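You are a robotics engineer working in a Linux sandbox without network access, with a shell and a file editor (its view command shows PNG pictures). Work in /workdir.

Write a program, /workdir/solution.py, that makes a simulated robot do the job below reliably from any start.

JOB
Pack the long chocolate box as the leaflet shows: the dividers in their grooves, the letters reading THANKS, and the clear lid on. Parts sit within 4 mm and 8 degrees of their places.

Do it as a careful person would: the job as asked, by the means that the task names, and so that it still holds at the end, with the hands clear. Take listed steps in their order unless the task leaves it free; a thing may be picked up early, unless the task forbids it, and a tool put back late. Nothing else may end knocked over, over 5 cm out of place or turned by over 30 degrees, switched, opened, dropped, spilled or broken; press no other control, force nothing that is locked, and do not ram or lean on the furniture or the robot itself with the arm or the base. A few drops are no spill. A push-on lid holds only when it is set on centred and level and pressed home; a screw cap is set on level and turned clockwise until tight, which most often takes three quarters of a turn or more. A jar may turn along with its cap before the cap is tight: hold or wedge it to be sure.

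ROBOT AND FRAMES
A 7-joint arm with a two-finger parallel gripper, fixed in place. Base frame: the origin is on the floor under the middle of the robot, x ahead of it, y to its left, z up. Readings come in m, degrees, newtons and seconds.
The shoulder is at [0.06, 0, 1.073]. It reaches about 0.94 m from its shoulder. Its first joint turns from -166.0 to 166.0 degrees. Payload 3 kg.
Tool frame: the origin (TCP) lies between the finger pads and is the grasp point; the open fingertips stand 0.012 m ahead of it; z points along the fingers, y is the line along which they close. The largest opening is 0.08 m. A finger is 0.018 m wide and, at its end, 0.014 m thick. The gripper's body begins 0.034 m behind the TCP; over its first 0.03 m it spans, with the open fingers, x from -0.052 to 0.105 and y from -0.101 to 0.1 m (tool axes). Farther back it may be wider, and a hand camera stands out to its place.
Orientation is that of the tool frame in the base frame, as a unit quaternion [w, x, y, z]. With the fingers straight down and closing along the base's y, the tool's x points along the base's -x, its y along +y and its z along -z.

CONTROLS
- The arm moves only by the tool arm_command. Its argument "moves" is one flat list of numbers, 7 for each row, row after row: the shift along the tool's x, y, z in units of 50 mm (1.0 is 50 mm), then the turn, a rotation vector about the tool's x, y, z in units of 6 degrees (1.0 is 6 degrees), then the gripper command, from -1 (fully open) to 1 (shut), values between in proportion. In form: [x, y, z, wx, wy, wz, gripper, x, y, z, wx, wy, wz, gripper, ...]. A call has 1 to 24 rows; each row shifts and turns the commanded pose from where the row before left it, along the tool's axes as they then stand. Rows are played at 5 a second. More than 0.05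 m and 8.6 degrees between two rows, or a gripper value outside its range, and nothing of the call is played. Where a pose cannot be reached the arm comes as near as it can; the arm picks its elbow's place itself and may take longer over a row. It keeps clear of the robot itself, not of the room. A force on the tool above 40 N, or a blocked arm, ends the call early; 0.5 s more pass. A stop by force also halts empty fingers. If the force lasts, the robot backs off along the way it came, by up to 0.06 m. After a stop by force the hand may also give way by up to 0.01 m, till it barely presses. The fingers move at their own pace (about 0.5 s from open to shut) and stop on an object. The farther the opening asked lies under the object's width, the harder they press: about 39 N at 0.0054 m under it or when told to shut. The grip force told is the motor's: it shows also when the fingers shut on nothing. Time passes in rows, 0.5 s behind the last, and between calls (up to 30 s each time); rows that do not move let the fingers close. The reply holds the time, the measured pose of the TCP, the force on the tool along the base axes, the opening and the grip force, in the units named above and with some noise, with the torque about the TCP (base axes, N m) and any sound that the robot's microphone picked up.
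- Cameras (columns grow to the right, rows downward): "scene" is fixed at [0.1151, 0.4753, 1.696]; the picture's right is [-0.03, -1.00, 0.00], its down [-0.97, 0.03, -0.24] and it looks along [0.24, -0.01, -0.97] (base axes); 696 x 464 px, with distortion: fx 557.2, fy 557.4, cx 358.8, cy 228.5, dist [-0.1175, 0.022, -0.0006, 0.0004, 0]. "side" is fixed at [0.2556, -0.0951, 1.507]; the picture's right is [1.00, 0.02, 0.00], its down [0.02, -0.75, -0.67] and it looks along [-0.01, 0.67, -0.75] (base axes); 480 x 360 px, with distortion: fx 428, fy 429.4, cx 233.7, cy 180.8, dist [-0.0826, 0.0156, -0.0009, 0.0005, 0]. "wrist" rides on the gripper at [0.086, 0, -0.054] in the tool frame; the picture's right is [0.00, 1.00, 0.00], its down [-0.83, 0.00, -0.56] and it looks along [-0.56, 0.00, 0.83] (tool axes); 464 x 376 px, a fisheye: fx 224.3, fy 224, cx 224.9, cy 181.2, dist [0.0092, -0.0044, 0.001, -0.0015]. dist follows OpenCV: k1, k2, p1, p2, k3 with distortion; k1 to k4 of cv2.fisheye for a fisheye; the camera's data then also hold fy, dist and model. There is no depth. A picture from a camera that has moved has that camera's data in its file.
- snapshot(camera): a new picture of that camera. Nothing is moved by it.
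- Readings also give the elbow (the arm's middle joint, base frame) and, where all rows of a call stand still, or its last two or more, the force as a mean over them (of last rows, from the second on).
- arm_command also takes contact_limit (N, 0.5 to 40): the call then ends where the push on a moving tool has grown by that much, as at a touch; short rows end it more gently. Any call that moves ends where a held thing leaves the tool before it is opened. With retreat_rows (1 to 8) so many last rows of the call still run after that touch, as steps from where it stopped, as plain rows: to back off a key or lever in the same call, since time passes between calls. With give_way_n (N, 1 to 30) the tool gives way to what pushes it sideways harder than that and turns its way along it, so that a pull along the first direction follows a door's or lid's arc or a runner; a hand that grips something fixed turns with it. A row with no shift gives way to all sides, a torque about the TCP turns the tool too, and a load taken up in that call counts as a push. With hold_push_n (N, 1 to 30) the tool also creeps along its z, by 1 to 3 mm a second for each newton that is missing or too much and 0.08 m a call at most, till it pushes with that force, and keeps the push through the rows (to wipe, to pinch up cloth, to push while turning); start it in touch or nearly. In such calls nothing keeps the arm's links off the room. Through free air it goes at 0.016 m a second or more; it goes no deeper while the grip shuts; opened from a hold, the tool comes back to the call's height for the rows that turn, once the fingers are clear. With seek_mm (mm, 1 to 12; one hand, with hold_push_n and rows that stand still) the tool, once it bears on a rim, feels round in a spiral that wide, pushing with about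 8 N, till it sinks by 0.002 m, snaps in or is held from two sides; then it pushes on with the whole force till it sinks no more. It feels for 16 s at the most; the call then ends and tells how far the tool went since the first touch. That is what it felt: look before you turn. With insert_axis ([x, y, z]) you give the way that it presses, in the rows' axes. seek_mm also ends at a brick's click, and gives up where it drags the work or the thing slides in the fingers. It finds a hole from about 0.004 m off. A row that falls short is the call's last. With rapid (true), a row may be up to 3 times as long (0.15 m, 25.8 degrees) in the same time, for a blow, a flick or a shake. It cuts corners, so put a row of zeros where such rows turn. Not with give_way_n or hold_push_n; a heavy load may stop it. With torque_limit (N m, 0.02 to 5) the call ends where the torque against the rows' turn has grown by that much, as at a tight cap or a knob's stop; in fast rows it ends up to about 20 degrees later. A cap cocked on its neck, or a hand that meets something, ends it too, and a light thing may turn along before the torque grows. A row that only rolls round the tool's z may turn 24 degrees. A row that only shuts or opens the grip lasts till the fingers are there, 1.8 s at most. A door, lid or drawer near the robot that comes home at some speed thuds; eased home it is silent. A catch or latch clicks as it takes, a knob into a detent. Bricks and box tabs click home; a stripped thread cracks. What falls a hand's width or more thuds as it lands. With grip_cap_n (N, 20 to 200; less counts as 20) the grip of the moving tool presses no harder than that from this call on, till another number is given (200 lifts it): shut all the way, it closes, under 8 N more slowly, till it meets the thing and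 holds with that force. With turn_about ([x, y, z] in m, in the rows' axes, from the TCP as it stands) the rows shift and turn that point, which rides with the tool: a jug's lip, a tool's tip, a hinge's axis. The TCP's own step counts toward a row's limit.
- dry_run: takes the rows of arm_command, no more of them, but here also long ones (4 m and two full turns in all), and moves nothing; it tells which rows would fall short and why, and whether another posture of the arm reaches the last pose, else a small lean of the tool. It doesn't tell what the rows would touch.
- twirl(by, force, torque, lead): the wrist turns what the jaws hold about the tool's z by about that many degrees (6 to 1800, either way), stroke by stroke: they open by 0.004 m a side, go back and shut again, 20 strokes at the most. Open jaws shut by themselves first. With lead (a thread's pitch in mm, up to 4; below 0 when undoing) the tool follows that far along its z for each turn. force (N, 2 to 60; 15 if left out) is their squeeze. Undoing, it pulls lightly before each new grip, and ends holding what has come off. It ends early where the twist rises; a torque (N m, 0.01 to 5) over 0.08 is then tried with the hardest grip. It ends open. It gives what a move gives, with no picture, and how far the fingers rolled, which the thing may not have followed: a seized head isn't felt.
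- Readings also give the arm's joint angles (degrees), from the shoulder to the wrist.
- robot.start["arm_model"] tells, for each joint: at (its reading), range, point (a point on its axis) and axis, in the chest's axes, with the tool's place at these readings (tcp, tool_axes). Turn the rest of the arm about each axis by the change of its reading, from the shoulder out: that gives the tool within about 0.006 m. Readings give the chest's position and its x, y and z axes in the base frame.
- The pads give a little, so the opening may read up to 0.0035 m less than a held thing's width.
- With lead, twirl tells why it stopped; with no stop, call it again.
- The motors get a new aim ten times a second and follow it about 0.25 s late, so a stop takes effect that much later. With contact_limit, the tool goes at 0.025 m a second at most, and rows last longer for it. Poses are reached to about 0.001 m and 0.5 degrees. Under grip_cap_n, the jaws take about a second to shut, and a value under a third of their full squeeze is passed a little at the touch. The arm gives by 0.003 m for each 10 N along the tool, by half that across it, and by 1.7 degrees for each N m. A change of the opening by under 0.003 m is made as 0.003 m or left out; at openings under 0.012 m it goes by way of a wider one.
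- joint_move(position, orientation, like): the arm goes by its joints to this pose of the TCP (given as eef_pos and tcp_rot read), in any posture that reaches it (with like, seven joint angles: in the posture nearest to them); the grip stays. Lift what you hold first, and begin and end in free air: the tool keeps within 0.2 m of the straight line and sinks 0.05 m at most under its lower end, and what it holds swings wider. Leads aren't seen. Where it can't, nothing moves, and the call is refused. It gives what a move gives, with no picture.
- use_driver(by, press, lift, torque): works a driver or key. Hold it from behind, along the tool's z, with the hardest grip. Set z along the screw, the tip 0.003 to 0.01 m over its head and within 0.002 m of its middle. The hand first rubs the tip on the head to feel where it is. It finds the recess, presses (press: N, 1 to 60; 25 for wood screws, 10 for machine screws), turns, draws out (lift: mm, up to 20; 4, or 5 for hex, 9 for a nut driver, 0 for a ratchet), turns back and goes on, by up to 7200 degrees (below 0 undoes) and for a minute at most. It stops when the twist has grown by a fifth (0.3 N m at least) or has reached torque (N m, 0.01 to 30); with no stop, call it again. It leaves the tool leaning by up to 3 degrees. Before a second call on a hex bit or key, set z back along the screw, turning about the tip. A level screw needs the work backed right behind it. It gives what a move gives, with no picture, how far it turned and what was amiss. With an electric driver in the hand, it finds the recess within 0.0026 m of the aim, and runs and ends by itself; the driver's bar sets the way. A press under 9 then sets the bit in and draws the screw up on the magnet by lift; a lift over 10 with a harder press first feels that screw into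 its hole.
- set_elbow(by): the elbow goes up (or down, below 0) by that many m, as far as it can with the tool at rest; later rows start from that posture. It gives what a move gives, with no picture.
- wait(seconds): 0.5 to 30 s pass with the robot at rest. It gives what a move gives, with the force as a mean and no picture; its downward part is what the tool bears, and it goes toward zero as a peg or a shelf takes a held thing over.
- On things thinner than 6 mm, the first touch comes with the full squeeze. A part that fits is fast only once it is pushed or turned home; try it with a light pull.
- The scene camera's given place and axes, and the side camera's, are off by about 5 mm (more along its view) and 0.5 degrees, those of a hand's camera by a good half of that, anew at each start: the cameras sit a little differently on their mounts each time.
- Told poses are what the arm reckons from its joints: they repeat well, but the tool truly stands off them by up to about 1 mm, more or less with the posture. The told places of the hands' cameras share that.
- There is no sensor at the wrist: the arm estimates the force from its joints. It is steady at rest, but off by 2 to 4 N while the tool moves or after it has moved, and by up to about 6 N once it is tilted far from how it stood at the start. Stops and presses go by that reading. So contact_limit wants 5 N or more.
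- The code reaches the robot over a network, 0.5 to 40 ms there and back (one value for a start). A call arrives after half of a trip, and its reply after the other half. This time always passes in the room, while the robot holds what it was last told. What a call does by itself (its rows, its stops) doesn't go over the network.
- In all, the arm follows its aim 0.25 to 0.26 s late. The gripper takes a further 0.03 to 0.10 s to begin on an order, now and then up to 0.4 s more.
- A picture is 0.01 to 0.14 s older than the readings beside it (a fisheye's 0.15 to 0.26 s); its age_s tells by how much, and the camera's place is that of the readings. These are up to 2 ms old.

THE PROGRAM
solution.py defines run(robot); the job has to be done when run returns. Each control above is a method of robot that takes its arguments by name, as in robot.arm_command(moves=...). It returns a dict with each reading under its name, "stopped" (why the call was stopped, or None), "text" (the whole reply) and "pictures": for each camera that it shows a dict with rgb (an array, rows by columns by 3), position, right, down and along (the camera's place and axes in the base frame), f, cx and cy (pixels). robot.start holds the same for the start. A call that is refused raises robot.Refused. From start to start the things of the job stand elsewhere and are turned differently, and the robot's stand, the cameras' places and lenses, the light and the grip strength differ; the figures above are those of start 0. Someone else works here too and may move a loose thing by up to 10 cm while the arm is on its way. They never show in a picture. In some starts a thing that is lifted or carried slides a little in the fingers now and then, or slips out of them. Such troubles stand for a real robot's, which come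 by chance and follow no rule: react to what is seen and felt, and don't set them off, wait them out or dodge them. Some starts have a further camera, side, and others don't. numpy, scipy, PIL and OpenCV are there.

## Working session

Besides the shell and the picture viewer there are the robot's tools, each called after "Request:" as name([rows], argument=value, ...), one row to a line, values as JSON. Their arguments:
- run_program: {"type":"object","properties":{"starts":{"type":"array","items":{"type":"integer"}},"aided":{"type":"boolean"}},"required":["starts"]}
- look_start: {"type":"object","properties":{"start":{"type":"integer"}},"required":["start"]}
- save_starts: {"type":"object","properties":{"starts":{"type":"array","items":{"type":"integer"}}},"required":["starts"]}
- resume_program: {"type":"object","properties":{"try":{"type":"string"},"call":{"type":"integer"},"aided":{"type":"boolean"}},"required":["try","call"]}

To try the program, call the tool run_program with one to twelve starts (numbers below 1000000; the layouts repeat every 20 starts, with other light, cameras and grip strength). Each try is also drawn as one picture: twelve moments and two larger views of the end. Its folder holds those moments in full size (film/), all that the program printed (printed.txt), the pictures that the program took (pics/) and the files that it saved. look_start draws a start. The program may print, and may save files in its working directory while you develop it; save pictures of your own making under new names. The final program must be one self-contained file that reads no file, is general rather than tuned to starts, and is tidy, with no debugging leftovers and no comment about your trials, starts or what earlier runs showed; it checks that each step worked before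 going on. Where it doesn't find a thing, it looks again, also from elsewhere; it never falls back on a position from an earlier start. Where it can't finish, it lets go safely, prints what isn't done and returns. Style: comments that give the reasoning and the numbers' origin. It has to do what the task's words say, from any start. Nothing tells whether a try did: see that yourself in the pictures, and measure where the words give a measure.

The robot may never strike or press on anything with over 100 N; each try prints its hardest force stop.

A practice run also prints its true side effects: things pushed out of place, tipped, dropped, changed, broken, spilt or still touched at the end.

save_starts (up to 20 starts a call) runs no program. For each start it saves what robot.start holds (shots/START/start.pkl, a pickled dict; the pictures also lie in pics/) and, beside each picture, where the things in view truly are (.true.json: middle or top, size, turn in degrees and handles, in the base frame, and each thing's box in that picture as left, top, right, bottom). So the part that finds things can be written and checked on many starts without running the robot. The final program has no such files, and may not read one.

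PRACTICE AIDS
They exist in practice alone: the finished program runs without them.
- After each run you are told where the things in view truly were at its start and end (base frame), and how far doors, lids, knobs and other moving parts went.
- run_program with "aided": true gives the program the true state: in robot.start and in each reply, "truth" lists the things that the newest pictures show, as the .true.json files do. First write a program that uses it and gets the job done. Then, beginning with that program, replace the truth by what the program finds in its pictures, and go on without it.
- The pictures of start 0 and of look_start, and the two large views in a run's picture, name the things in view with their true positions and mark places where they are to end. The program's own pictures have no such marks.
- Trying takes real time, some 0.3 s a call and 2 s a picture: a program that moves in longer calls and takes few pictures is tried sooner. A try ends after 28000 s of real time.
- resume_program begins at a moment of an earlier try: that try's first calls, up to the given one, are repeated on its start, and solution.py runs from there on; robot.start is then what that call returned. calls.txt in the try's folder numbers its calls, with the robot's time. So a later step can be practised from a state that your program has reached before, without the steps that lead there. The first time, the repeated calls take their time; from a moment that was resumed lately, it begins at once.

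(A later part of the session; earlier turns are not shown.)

Request:
run_program(starts=[240,241,242,243,244,245,246,247,248,249])

```text
start 240: the program ran to its end; ended at 568 s after 442 calls; force stops 0; side effects: none; picture: runs/048_start240/film.png
truly, at the start (base frame, m): long chocolate box middle [0.325, 0.52, 0.729], turned -64.0 degrees; card divider middle [0.198, 0.667, 0.743], turned -55.0 degrees; card divider middle [0.227, 0.687, 0.743], turned -55.0 degrees; card divider middle [0.257, 0.708, 0.743], turned -55.0 degrees; card divider middle [0.286, 0.728, 0.743], turned -55.0 degrees; card divider middle [0.316, 0.749, 0.743], turned -55.0 degrees; pink letter chocolate middle [0.316, 0.373, 0.732], turned 110.0 degrees; yellow letter chocolate middle [0.376, 0.279, 0.732], turned 66.0 degrees; green letter chocolate middle [0.336, 0.316, 0.732], turned 141.0 degrees; blue letter chocolate middle [0.167, 0.514, 0.732], turned 32.0 degrees; orange letter chocolate middle [0.463, 0.321, 0.74], turned 57.0 degrees; purple letter chocolate middle [0.57, 0.499, 0.732], turned -90.0 degrees; clear chocolate box lid middle [0.432, 0.598, 0.736], turned -39.0 degrees; setting board middle [0.502, 0.368, 0.724], turned -45.0 degrees; sealed wafer carton middle [0.825, 0.165, 0.791], turned -59.0 degrees
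truly, at the end (base frame, m): long chocolate box middle [0.324, 0.517, 0.729], turned -62.0 degrees; card divider middle [0.29, 0.58, 0.737], turned 28.0 degrees; card divider middle [0.307, 0.548, 0.737], turned -152.0 degrees; card divider middle [0.324, 0.517, 0.737], turned -152.0 degrees; card divider middle [0.341, 0.486, 0.737], turned -152.0 degrees; card divider middle [0.358, 0.454, 0.737], turned -152.0 degrees; pink letter chocolate middle [0.282, 0.596, 0.736], turned -62.0 degrees; yellow letter chocolate middle [0.299, 0.563, 0.736], turned 118.0 degrees; green letter chocolate middle [0.316, 0.533, 0.736], turned -62.0 degrees; blue letter chocolate middle [0.332, 0.502, 0.736], turned -61.0 degrees; orange letter chocolate middle [0.35, 0.47, 0.736], turned -62.0 degrees; purple letter chocolate middle [0.365, 0.439, 0.736], turned -62.0 degrees; clear chocolate box lid middle [0.323, 0.517, 0.74], turned -62.0 degrees; divider rack middle [0.258, 0.709, 0.729], turned -55.0 degrees; setting board middle [0.502, 0.368, 0.724], turned -45.0 degrees; chocolate leaflet middle [0.528, 0.737, 0.853], turned -46.0 degrees
truly, parts that move: top small-parts cabinet drawer slides from 0 (shut) to 315 (open) mm: 0 at the start, 0 to 0 on the way, 0 at the end
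The box is packed.

start 241: the program ran to its end; ended at 452 s after 365 calls; force stops 0; side effects: none; picture: runs/048_start241/film.png
truly, at the start (base frame, m): long chocolate box middle [0.374, 0.546, 0.729], turned -46.0 degrees; card divider middle [0.146, 0.606, 0.743], turned -25.0 degrees; card divider middle [0.161, 0.639, 0.743], turned -25.0 degrees; card divider middle [0.176, 0.671, 0.743], turned -25.0 degrees; card divider middle [0.191, 0.704, 0.743], turned -25.0 degrees; card divider middle [0.207, 0.737, 0.743], turned -25.0 degrees; pink letter chocolate middle [0.549, 0.302, 0.737], turned 141.0 degrees; yellow letter chocolate middle [0.44, 0.615, 0.732], turned -50.0 degrees; green letter chocolate middle [0.331, 0.331, 0.732], turned -80.0 degrees; blue letter chocolate middle [0.259, 0.374, 0.732], turned 19.0 degrees; orange letter chocolate middle [0.482, 0.43, 0.74], turned 62.0 degrees; purple letter chocolate middle [0.531, 0.534, 0.732], turned -119.0 degrees; clear chocolate box lid middle [0.272, 0.478, 0.736], turned 135.0 degrees; divider rack middle [0.176, 0.671, 0.729], turned -25.0 degrees
truly, at the end (base frame, m): long chocolate box middle [0.377, 0.548, 0.729], turned -45.0 degrees; card divider middle [0.328, 0.598, 0.737], turned -135.0 degrees; card divider middle [0.353, 0.574, 0.737], turned -135.0 degrees; card divider middle [0.377, 0.548, 0.737], turned -135.0 degrees; card divider middle [0.402, 0.522, 0.737], turned -135.0 degrees; card divider middle [0.428, 0.497, 0.737], turned -135.0 degrees; pink letter chocolate middle [0.315, 0.611, 0.736], turned -44.0 degrees; yellow letter chocolate middle [0.34, 0.587, 0.736], turned -45.0 degrees; green letter chocolate middle [0.365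, 0.561, 0.736], turned -45.0 degrees; blue letter chocolate middle [0.389, 0.536, 0.736], turned -45.0 degrees; orange letter chocolate middle [0.415, 0.51, 0.736], turned -45.0 degrees; purple letter chocolate middle [0.44, 0.485, 0.736], turned -46.0 degrees; clear chocolate box lid middle [0.377, 0.548, 0.74], turned 135.0 degrees; setting board middle [0.5, 0.367, 0.724], turned -48.0 degrees; divider rack middle [0.174, 0.668, 0.729], turned -25.0 degrees; chocolate leaflet middle [0.54, 0.719, 0.853], turned -46.0 degrees
truly, parts that move: top small-parts cabinet drawer slides from 0 (shut) to 315 (open) mm: 0 at the start, 0 to 0 on the way, 0 at the end
The box is packed.

start 242: the program ran to its end; ended at 461 s after 385 calls; force stops 0; side effects: none; picture: runs/048_start242/film.png
truly, at the start (base frame, m): long chocolate box middle [0.061, 0.703, 0.729], turned 57.0 degrees; card divider middle [0.105, 0.545, 0.743], turned -32.0 degrees; card divider middle [0.124, 0.576, 0.743], turned -32.0 degrees; card divider middle [0.144, 0.606, 0.743], turned -32.0 degrees; card divider middle [0.163, 0.637, 0.743], turned -32.0 degrees; card divider middle [0.182, 0.667, 0.743], turned -32.0 degrees; pink letter chocolate middle [0.232, 0.572, 0.732], turned 83.0 degrees; yellow letter chocolate middle [0.45, 0.281, 0.738], turned 99.0 degrees; green letter chocolate middle [0.312, 0.5, 0.732], turned 11.0 degrees; blue letter chocolate middle [0.268, 0.378, 0.732], turned -72.0 degrees; orange letter chocolate middle [0.231, 0.429, 0.732], turned 36.0 degrees; purple letter chocolate middle [0.547, 0.508, 0.732], turned -171.0 degrees; clear chocolate box lid middle [0.363, 0.622, 0.736], turned -42.0 degrees; divider rack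 middle [0.144, 0.606, 0.729], turned -32.0 degrees
truly, at the end (base frame, m): long chocolate box middle [0.057, 0.709, 0.729], turned 57.0 degrees; card divider middle [0.097, 0.768, 0.737], turned -33.0 degrees; card divider middle [0.077, 0.738, 0.737], turned -33.0 degrees; card divider middle [0.057, 0.709, 0.737], turned -33.0 degrees; card divider middle [0.038, 0.679, 0.737], turned -33.0 degrees; card divider middle [0.018, 0.649, 0.737], turned -33.0 degrees; pink letter chocolate middle [0.106, 0.783, 0.736], turned -124.0 degrees; yellow letter chocolate middle [0.087, 0.754, 0.736], turned -123.0 degrees; green letter chocolate middle [0.068, 0.724, 0.736], turned -124.0 degrees; blue letter chocolate middle [0.047, 0.694, 0.736], turned -123.0 degrees; orange letter chocolate middle [0.028, 0.665, 0.736], turned -123.0 degrees; purple letter chocolate middle [0.01, 0.635, 0.736], turned -123.0 degrees; clear chocolate box lid middle [0.058, 0.708, 0.74], turned 57.0 degrees; divider rack middle [0.145, 0.606, 0.729], turned -32.0 degrees; chocolate leaflet middle [0.434, 0.758, 0.853], turned -46.0 degrees
truly, parts that move: top small-parts cabinet drawer slides from 0 (shut) to 315 (open) mm: 0 at the start, 0 to 0 on the way, 0 at the end
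The box is packed.

start 243: the program ran to its end; ended at 578 s after 454 calls; force stops 0; side effects: none; picture: runs/048_start243/film.png
truly, at the start (base frame, m): long chocolate box middle [0.333, 0.165, 0.729], turned -87.0 degrees; card divider middle [0.279, 0.33, 0.743], turned -86.0 degrees; card divider middle [0.315, 0.332, 0.743], turned -86.0 degrees; card divider middle [0.351, 0.335, 0.743], turned -86.0 degrees; card divider middle [0.387, 0.337, 0.743], turned -86.0 degrees; card divider middle [0.423, 0.339, 0.743], turned -86.0 degrees; pink letter chocolate middle [0.396, -0.18, 0.736], turned 174.0 degrees; yellow letter chocolate middle [0.36, -0.017, 0.736], turned -90.0 degrees; green letter chocolate middle [0.424, 0.069, 0.732], turned -21.0 degrees; blue letter chocolate middle [0.456, 0.006, 0.732], turned -167.0 degrees; orange letter chocolate middle [0.291, -0.025, 0.732], turned -74.0 degrees; purple letter chocolate middle [0.262, 0.029, 0.732], turned 77.0 degrees; clear chocolate box lid middle [0.55, 0.151, 0.736], turned -87.0 degrees; setting board middle [0.43, -0.102, 0.724], turned -93.0 degrees; sealed wafer carton middle [0.5, -0.467, 0.791], turned -105.0 degrees
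truly, at the end (base frame, m): long chocolate box middle [0.344, 0.165, 0.729], turned -84.0 degrees; card divider middle [0.338, 0.236, 0.737], turned -174.0 degrees; card divider middle [0.341, 0.201, 0.737], turned -175.0 degrees; card divider middle [0.345, 0.165, 0.737], turned -174.0 degrees; card divider middle [0.348, 0.13, 0.737], turned -175.0 degrees; card divider middle [0.352, 0.094, 0.737], turned -174.0 degrees; pink letter chocolate middle [0.336, 0.254, 0.736], turned -83.0 degrees; yellow letter chocolate middle [0.34, 0.219, 0.736], turned -84.0 degrees; green letter chocolate middle [0.342, 0.183, 0.736], turned -84.0 degrees; blue letter chocolate middle [0.346, 0.148, 0.736], turned -84.0 degrees; orange letter chocolate middle [0.349, 0.112, 0.736], turned -84.0 degrees; purple letter chocolate middle [0.354, 0.077, 0.736], turned -84.0 degrees; clear chocolate box lid middle [0.344, 0.166, 0.74], turned -84.0 degrees; divider rack middle [0.352, 0.335, 0.729], turned -86.0 degrees; chocolate leaflet middle [0.699, 0.12, 0.853], turned -90.0 degrees; setting board middle [0.43, -0.102, 0.724], turned -93.0 degrees
truly, parts that move: top small-parts cabinet drawer slides from 0 (shut) to 315 (open) mm: 0 at the start, 0 to 0 on the way, 0 at the end
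Trouble: the divider did not go in.
Trouble: the divider did not go in.
Trouble: the arm fell short.
The box is packed.

start 244: the program ran to its end; ended at 465 s after 383 calls; force stops 0; side effects: none; picture: runs/048_start244/film.png
truly, at the start (base frame, m): long chocolate box middle [0.419, 0.15, 0.729], turned -42.0 degrees; card divider middle [0.391, 0.324, 0.743], turned -92.0 degrees; card divider middle [0.427, 0.323, 0.743], turned -92.0 degrees; card divider middle [0.463, 0.322, 0.743], turned -92.0 degrees; card divider middle [0.499, 0.32, 0.743], turned -92.0 degrees; card divider middle [0.535, 0.319, 0.743], turned -92.0 degrees; pink letter chocolate middle [0.522, -0.034, 0.732], turned -86.0 degrees; yellow letter chocolate middle [0.396, -0.227, 0.737], turned 162.0 degrees; green letter chocolate middle [0.33, -0.177, 0.732], turned -90.0 degrees; blue letter chocolate middle [0.595, -0.068, 0.732], turned 64.0 degrees; orange letter chocolate middle [0.409, 0.013, 0.732], turned 148.0 degrees; purple letter chocolate middle [0.446, -0.111, 0.74], turned -152.0 degrees; clear chocolate box lid middle [0.589, 0.09, 0.736], turned -90.0 degrees; setting board middle [0.465, -0.145, 0.724], turned -90.0 degrees
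truly, at the end (base frame, m): long chocolate box middle [0.427, 0.151, 0.729], turned -41.0 degrees; card divider middle [0.373, 0.198, 0.737], turned -131.0 degrees; card divider middle [0.4, 0.174, 0.737], turned -131.0 degrees; card divider middle [0.427, 0.151, 0.737], turned -131.0 degrees; card divider middle [0.454, 0.128, 0.737], turned -131.0 degrees; card divider middle [0.481, 0.105, 0.737], turned -131.0 degrees; pink letter chocolate middle [0.359, 0.21, 0.736], turned -40.0 degrees; yellow letter chocolate middle [0.386, 0.186, 0.736], turned -42.0 degrees; green letter chocolate middle [0.412, 0.163, 0.736], turned -40.0 degrees; blue letter chocolate middle [0.44, 0.14, 0.736], turned 139.0 degrees; orange letter chocolate middle [0.467, 0.116, 0.736], turned -41.0 degrees; purple letter chocolate middle [0.494, 0.093, 0.736], turned -41.0 degrees; clear chocolate box lid middle [0.426, 0.151, 0.74], turned -40.0 degrees; divider rack middle [0.463, 0.321, 0.729], turned -92.0 degrees; chocolate leaflet middle [0.745, 0.056, 0.853], turned -92.0 degrees; setting board middle [0.465, -0.145, 0.724], turned -90.0 degrees
truly, parts that move: top small-parts cabinet drawer slides from 0 (shut) to 315 (open) mm: 0 at the start, 0 to 0 on the way, 0 at the end
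The box is packed.

start 245: the program ran to its end; ended at 425 s after 364 calls; force stops 0; side effects: none; picture: runs/048_start245/film.png
truly, at the start (base frame, m): long chocolate box middle [0.394, -0.182, 0.729], turned -65.0 degrees; card divider middle [0.523, -0.041, 0.743], turned -149.0 degrees; card divider middle [0.541, -0.072, 0.743], turned -149.0 degrees; card divider middle [0.56, -0.102, 0.743], turned -149.0 degrees; card divider middle [0.579, -0.133, 0.743], turned -149.0 degrees; card divider middle [0.598, -0.164, 0.743], turned -149.0 degrees; pink letter chocolate middle [0.151, -0.29, 0.732], turned -153.0 degrees; yellow letter chocolate middle [0.177, -0.229, 0.732], turned -4.0 degrees; green letter chocolate middle [0.271, -0.244, 0.732], turned 60.0 degrees; blue letter chocolate middle [0.38, -0.494, 0.732], turned -7.0 degrees; orange letter chocolate middle [0.217, -0.464, 0.736], turned -140.0 degrees; purple letter chocolate middle [0.394, -0.327, 0.732], turned 138.0 degrees; clear chocolate box lid middle [0.505, -0.32, 0.736], turned -131.0 degrees; setting board middle [0.256, -0.391, 0.724], turned -134.0 degrees; chocolate leaflet middle [0.618, -0.443, 0.853], turned -135.0 degrees
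truly, at the end (base frame, m): long chocolate box middle [0.401, -0.183, 0.729], turned -65.0 degrees; card divider middle [0.371, -0.118, 0.737], turned -154.0 degrees; card divider middle [0.386, -0.15, 0.737], turned -155.0 degrees; card divider middle [0.401, -0.183, 0.737], turned -155.0 degrees; card divider middle [0.416, -0.215, 0.737], turned -154.0 degrees; card divider middle [0.431, -0.248, 0.737], turned -155.0 degrees; pink letter chocolate middle [0.363, -0.102, 0.736], turned -65.0 degrees; yellow letter chocolate middle [0.379, -0.134, 0.736], turned 115.0 degrees; green letter chocolate middle [0.394, -0.168, 0.736], turned -65.0 degrees; blue letter chocolate middle [0.409, -0.199, 0.736], turned -65.0 degrees; orange letter chocolate middle [0.424, -0.232, 0.736], turned -64.0 degrees; purple letter chocolate middle [0.438, -0.263, 0.736], turned 114.0 degrees; clear chocolate box lid middle [0.401, -0.182, 0.74], turned -65.0 degrees; divider rack middle [0.562, -0.104, 0.729], turned -149.0 degrees; chocolate leaflet middle [0.618, -0.443, 0.853], turned -135.0 degrees; setting board middle [0.256, -0.391, 0.724], turned -134.0 degrees
truly, parts that move: top small-parts cabinet drawer slides from 0 (shut) to 315 (open) mm: 0 at the start, 0 to 0 on the way, 0 at the end
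Trouble: the arm stopped: stopped in row 8: the arm was blocked (arm near the robot's body); the commanded pose is now the measured one.
The box is packed.

start 246: the program ran to its end; ended at 467 s after 382 calls; force stops 0; side effects: none; picture: runs/048_start246/film.png
truly, at the start (base frame, m): long chocolate box middle [0.535, 0.12, 0.729], turned -90.0 degrees; card divider middle [0.437, 0.369, 0.743], turned -81.0 degrees; card divider middle [0.473, 0.375, 0.743], turned -81.0 degrees; card divider middle [0.509, 0.38, 0.743], turned -81.0 degrees; card divider middle [0.544, 0.385, 0.743], turned -81.0 degrees; card divider middle [0.58, 0.391, 0.743], turned -81.0 degrees; pink letter chocolate middle [0.368, -0.004, 0.732], turned -161.0 degrees; yellow letter chocolate middle [0.4, 0.124, 0.732], turned 81.0 degrees; green letter chocolate middle [0.664, -0.18, 0.736], turned -97.0 degrees; blue letter chocolate middle [0.388, 0.252, 0.732], turned -28.0 degrees; orange letter chocolate middle [0.508, -0.177, 0.735], turned 179.0 degrees; purple letter chocolate middle [0.456, 0.064, 0.732], turned -81.0 degrees; clear chocolate box lid middle [0.633, 0.149, 0.736], turned -76.0 degrees; divider rack middle [0.509, 0.38, 0.729], turned -81.0 degrees; chocolate leaflet middle [0.799, 0.12, 0.853], turned -90.0 degrees; setting board middle [0.576, -0.088, 0.724], turned -97.0 degrees
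truly, at the end (base frame, m): long chocolate box middle [0.538, 0.118, 0.729], turned -91.0 degrees; card divider middle [0.54, 0.189, 0.737], turned 179.0 degrees; card divider middle [0.538, 0.153, 0.737], turned 179.0 degrees; card divider middle [0.538, 0.118, 0.737], turned 179.0 degrees; card divider middle [0.537, 0.082, 0.737], turned 179.0 degrees; card divider middle [0.536, 0.046, 0.737], turned 178.0 degrees; pink letter chocolate middle [0.54, 0.207, 0.736], turned -91.0 degrees; yellow letter chocolate middle [0.539, 0.171, 0.736], turned 88.0 degrees; green letter chocolate middle [0.539, 0.137, 0.736], turned -93.0 degrees; blue letter chocolate middle [0.538, 0.1, 0.736], turned -91.0 degrees; orange letter chocolate middle [0.538, 0.065, 0.736], turned -91.0 degrees; purple letter chocolate middle [0.536, 0.028, 0.736], turned -91.0 degrees; clear chocolate box lid middle [0.538, 0.118, 0.74], turned -91.0 degrees; setting board middle [0.576, -0.088, 0.724], turned -97.0 degrees; divider rack middle [0.51, 0.381, 0.729], turned -82.0 degrees; chocolate leaflet middle [0.799, 0.12, 0.853], turned -90.0 degrees
truly, parts that move: top small-parts cabinet drawer slides from 0 (shut) to 315 (open) mm: 0 at the start, 0 to 0 on the way, 0 at the end
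The box is packed.

start 247: the program ran to its end; ended at 560 s after 452 calls; force stops 0; side effects: none; picture: runs/048_start247/film.png
truly, at the start (base frame, m): long chocolate box middle [0.355, 0.545, 0.729], turned -58.0 degrees; card divider middle [0.183, 0.682, 0.743], turned -58.0 degrees; card divider middle [0.213, 0.701, 0.743], turned -58.0 degrees; card divider middle [0.243, 0.72, 0.743], turned -58.0 degrees; card divider middle [0.274, 0.739, 0.743], turned -58.0 degrees; card divider middle [0.304, 0.759, 0.743], turned -58.0 degrees; pink letter chocolate middle [0.225, 0.43, 0.732], turned -144.0 degrees; yellow letter chocolate middle [0.535, 0.49, 0.732], turned 102.0 degrees; green letter chocolate middle [0.339, 0.428, 0.732], turned -175.0 degrees; blue letter chocolate middle [0.528, 0.334, 0.74], turned -166.0 degrees; orange letter chocolate middle [0.219, 0.518, 0.732], turned 149.0 degrees; purple letter chocolate middle [0.301, 0.385, 0.732], turned 110.0 degrees; clear chocolate box lid middle [0.434, 0.622, 0.736], turned -45.0 degrees; setting board middle [0.469, 0.322, 0.724], turned -40.0 degrees
truly, at the end (base frame, m): long chocolate box middle [0.358, 0.547, 0.729], turned -58.0 degrees; card divider middle [0.321, 0.607, 0.737], turned -148.0 degrees; card divider middle [0.34, 0.577, 0.737], turned -148.0 degrees; card divider middle [0.358, 0.547, 0.737], turned -148.0 degrees; card divider middle [0.377, 0.517, 0.737], turned -148.0 degrees; card divider middle [0.396, 0.486, 0.737], turned -148.0 degrees; pink letter chocolate middle [0.311, 0.622, 0.736], turned -58.0 degrees; yellow letter chocolate middle [0.33, 0.592, 0.736], turned 122.0 degrees; green letter chocolate middle [0.349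, 0.562, 0.736], turned -58.0 degrees; blue letter chocolate middle [0.368, 0.532, 0.736], turned -58.0 degrees; orange letter chocolate middle [0.386, 0.502, 0.736], turned -57.0 degrees; purple letter chocolate middle [0.405, 0.471, 0.736], turned 122.0 degrees; clear chocolate box lid middle [0.358, 0.548, 0.74], turned -58.0 degrees; divider rack middle [0.238, 0.719, 0.729], turned -57.0 degrees; setting board middle [0.469, 0.322, 0.724], turned -40.0 degrees; chocolate leaflet middle [0.548, 0.721, 0.853], turned -45.0 degrees
truly, parts that move: top small-parts cabinet drawer slides from 0 (shut) to 315 (open) mm: 0 at the start, 0 to 0 on the way, 0 at the end
Trouble: the divider did not go in.
Trouble: the divider did not go in.
The box is packed.

start 248: the program ran to its end; ended at 515 s after 422 calls; force stops 0; side effects: none; picture: runs/048_start248/film.png
truly, at the start (base frame, m): long chocolate box middle [0.735, 0.12, 0.729], turned -90.0 degrees; card divider middle [0.686, 0.361, 0.743], turned -100.0 degrees; card divider middle [0.722, 0.354, 0.743], turned -100.0 degrees; card divider middle [0.757, 0.348, 0.743], turned -100.0 degrees; card divider middle [0.793, 0.341, 0.743], turned -100.0 degrees; card divider middle [0.828, 0.335, 0.743], turned -100.0 degrees; pink letter chocolate middle [0.594, 0.126, 0.732], turned -167.0 degrees; yellow letter chocolate middle [0.658, 0.018, 0.732], turned -141.0 degrees; green letter chocolate middle [0.656, 0.158, 0.732], turned 71.0 degrees; blue letter chocolate middle [0.63, -0.107, 0.736], turned 114.0 degrees; orange letter chocolate middle [0.55, -0.025, 0.732], turned 123.0 degrees; purple letter chocolate middle [0.627, 0.216, 0.732], turned 113.0 degrees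; clear chocolate box lid middle [0.812, 0.152, 0.736], turned -88.0 degrees
truly, at the end (base frame, m): long chocolate box middle [0.735, 0.119, 0.729], turned -91.0 degrees; card divider middle [0.737, 0.191, 0.737], turned 179.0 degrees; card divider middle [0.736, 0.155, 0.737], turned 179.0 degrees; card divider middle [0.735, 0.119, 0.737], turned 179.0 degrees; card divider middle [0.735, 0.084, 0.737], turned 179.0 degrees; card divider middle [0.733, 0.048, 0.737], turned 179.0 degrees; pink letter chocolate middle [0.737, 0.207, 0.736], turned -91.0 degrees; yellow letter chocolate middle [0.737, 0.173, 0.736], turned -91.0 degrees; green letter chocolate middle [0.735, 0.137, 0.736], turned -91.0 degrees; blue letter chocolate middle [0.735, 0.102, 0.736], turned 88.0 degrees; orange letter chocolate middle [0.733, 0.065, 0.736], turned -91.0 degrees; purple letter chocolate middle [0.732, 0.031, 0.736], turned 89.0 degrees; clear chocolate box lid middle [0.734, 0.12, 0.74], turned -91.0 degrees; setting board middle [0.749, -0.097, 0.724], turned -87.0 degrees; divider rack middle [0.756, 0.347, 0.729], turned -99.0 degrees; chocolate leaflet middle [0.986, 0.181, 0.853], turned -91.0 degrees
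Trouble: the divider did not go in.
The box is packed.

start 249: the program ran to its end; ended at 588 s after 473 calls; force stops 0; side effects: none; picture: runs/048_start249/film.png
truly, at the start (base frame, m): long chocolate box middle [0.255, 0.561, 0.729], turned -51.0 degrees; card divider middle [0.021, 0.622, 0.743], turned -61.0 degrees; card divider middle [0.052, 0.639, 0.743], turned -61.0 degrees; card divider middle [0.084, 0.656, 0.743], turned -61.0 degrees; card divider middle [0.116, 0.674, 0.743], turned -61.0 degrees; card divider middle [0.147, 0.691, 0.743], turned -61.0 degrees; pink letter chocolate middle [0.631, 0.561, 0.732], turned 57.0 degrees; yellow letter chocolate middle [0.151, 0.459, 0.732], turned -134.0 degrees; green letter chocolate middle [0.484, 0.472, 0.74], turned 132.0 degrees; blue letter chocolate middle [0.277, 0.319, 0.732], turned 69.0 degrees; orange letter chocolate middle [0.231, 0.389, 0.732], turned 27.0 degrees; purple letter chocolate middle [0.441, 0.443, 0.74], turned 95.0 degrees; clear chocolate box lid middle [0.315, 0.629, 0.736], turned -40.0 degrees; setting board middle [0.452, 0.377, 0.724], turned -52.0 degrees; divider rack middle [0.084, 0.656, 0.729], turned -61.0 degrees; chocolate leaflet middle [0.406, 0.766, 0.853], turned -49.0 degrees
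truly, at the end (base frame, m): long chocolate box middle [0.262, 0.567, 0.729], turned -51.0 degrees; card divider middle [0.217, 0.622, 0.737], turned -141.0 degrees; card divider middle [0.24, 0.594, 0.737], turned -141.0 degrees; card divider middle [0.285, 0.539, 0.737], turned -141.0 degrees; card divider middle [0.307, 0.511, 0.737], turned -141.0 degrees; pink letter chocolate middle [0.206, 0.635, 0.736], turned -51.0 degrees; yellow letter chocolate middle [0.229, 0.607, 0.736], turned -51.0 degrees; green letter chocolate middle [0.251, 0.58, 0.736], turned -51.0 degrees; blue letter chocolate middle [0.273, 0.553, 0.736], turned 129.0 degrees; orange letter chocolate middle [0.295, 0.525, 0.736], turned -51.0 degrees; purple letter chocolate middle [0.318, 0.498, 0.736], turned 129.0 degrees; clear chocolate box lid middle [0.261, 0.567, 0.74], turned -51.0 degrees; divider rack middle [0.085, 0.658, 0.729], turned -61.0 degrees; chocolate leaflet middle [0.406, 0.766, 0.853], turned -49.0 degrees; setting board middle [0.452, 0.377, 0.724], turned -52.0 degrees
truly, parts that move: top small-parts cabinet drawer slides from 0 (shut) to 315 (open) mm: 0 at the start, 0 to 0 on the way, 0 at the end
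Trouble: the divider did not go in.
Trouble: the fingers did not get the N.
Trouble: the lid is not to be seen.
The box is packed.
```

```bash
cd /workdir && ls && ls runs | tail -15 && wc -l src/*.py solution.py && diff <(cat src_v10/*.py) <(cat src/*.py) | head
```

```text
build.py
c1.py
c146.pkl
cal0.npy
cardposes.pkl
cards.pkl
cs.py
dev
drops_lib.py
ed.py
keep
ld_lib.py
lib_dev.py
lids.py
ls.py
m1.py
m2.py
main.py
main_old.py
meas.py
mkcards.py
notes.sh
p1.py
p2.py
p3.py
p4.py
p5.py
pics
rp.py
runs
shots
show.py
solution.py
src
src_v1
src_v10
src_v2
src_v3
src_v4
src_v5
src_v6
src_v7
src_v8
src_v9
start0
t.py
t146.py
t2.py
t3.py
t4.py
t5.py
t7.py
t8.py
t9.py
tH.py
t_let.py
t_survey.py
tbare.py
tc2.py
tc3.py
tcards.py
tcol.py
tcover.py
tfar.py
tfk.py
theld.py
thook.py
tld.py
tlean.py
tlid.py
tour2.pkl
tout.py
tplan.py
tr.sh
tseat.py
v
047_start203
047_start206
047_start209
047_start210
047_start211
048_start240
048_start241
048_start242
048_start243
048_start244
048_start245
048_start246
048_start247
048_start248
048_start249
   174 src/a_geometry.py
   264 src/b_vision.py
   133 src/c_parts.py
   187 src/d_survey.py
   137 src/e_letters.py
   171 src/e_loose.py
   188 src/f_arm.py
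   340 src/g_job.py
   761 src/h_pack.py
  2355 solution.py
  4710 total
```

```bash
cd /workdir && ls runs/048_start249 runs/048_start249/film && cat runs/048_start249/printed.txt | tail -20 && ls runs/048_start249/pics | tail -30
```

```text
runs/048_start249:
calls.txt
film
film.png
pics
printed.txt
solution.py

runs/048_start249/film:
00_0s.png
01_25s.png
02_61s.png
03_85s.png
04_114s.png
05_143s.png
06_191s.png
07_243s.png
08_304s.png
09_379s.png
10_493s.png
11_588s.png
Trouble: the divider did not go in.
Trouble: the fingers did not get the N.
Trouble: the lid is not to be seen.
The box is packed.
451_wrist.json
451_wrist.png
454_wrist.json
454_wrist.png
457_wrist.json
457_wrist.png
461_wrist.json
461_wrist.png
471_wrist.json
471_wrist.png
474_wrist.json
474_wrist.png
477_wrist.json
477_wrist.png
481_wrist.json
481_wrist.png
484_wrist.json
484_wrist.png
487_wrist.json
487_wrist.png
493_wrist.json
493_wrist.png
501_wrist.json
501_wrist.png
508_wrist.json
508_wrist.png
512_wrist.json
512_wrist.png
519_wrist.json
519_wrist.png
```

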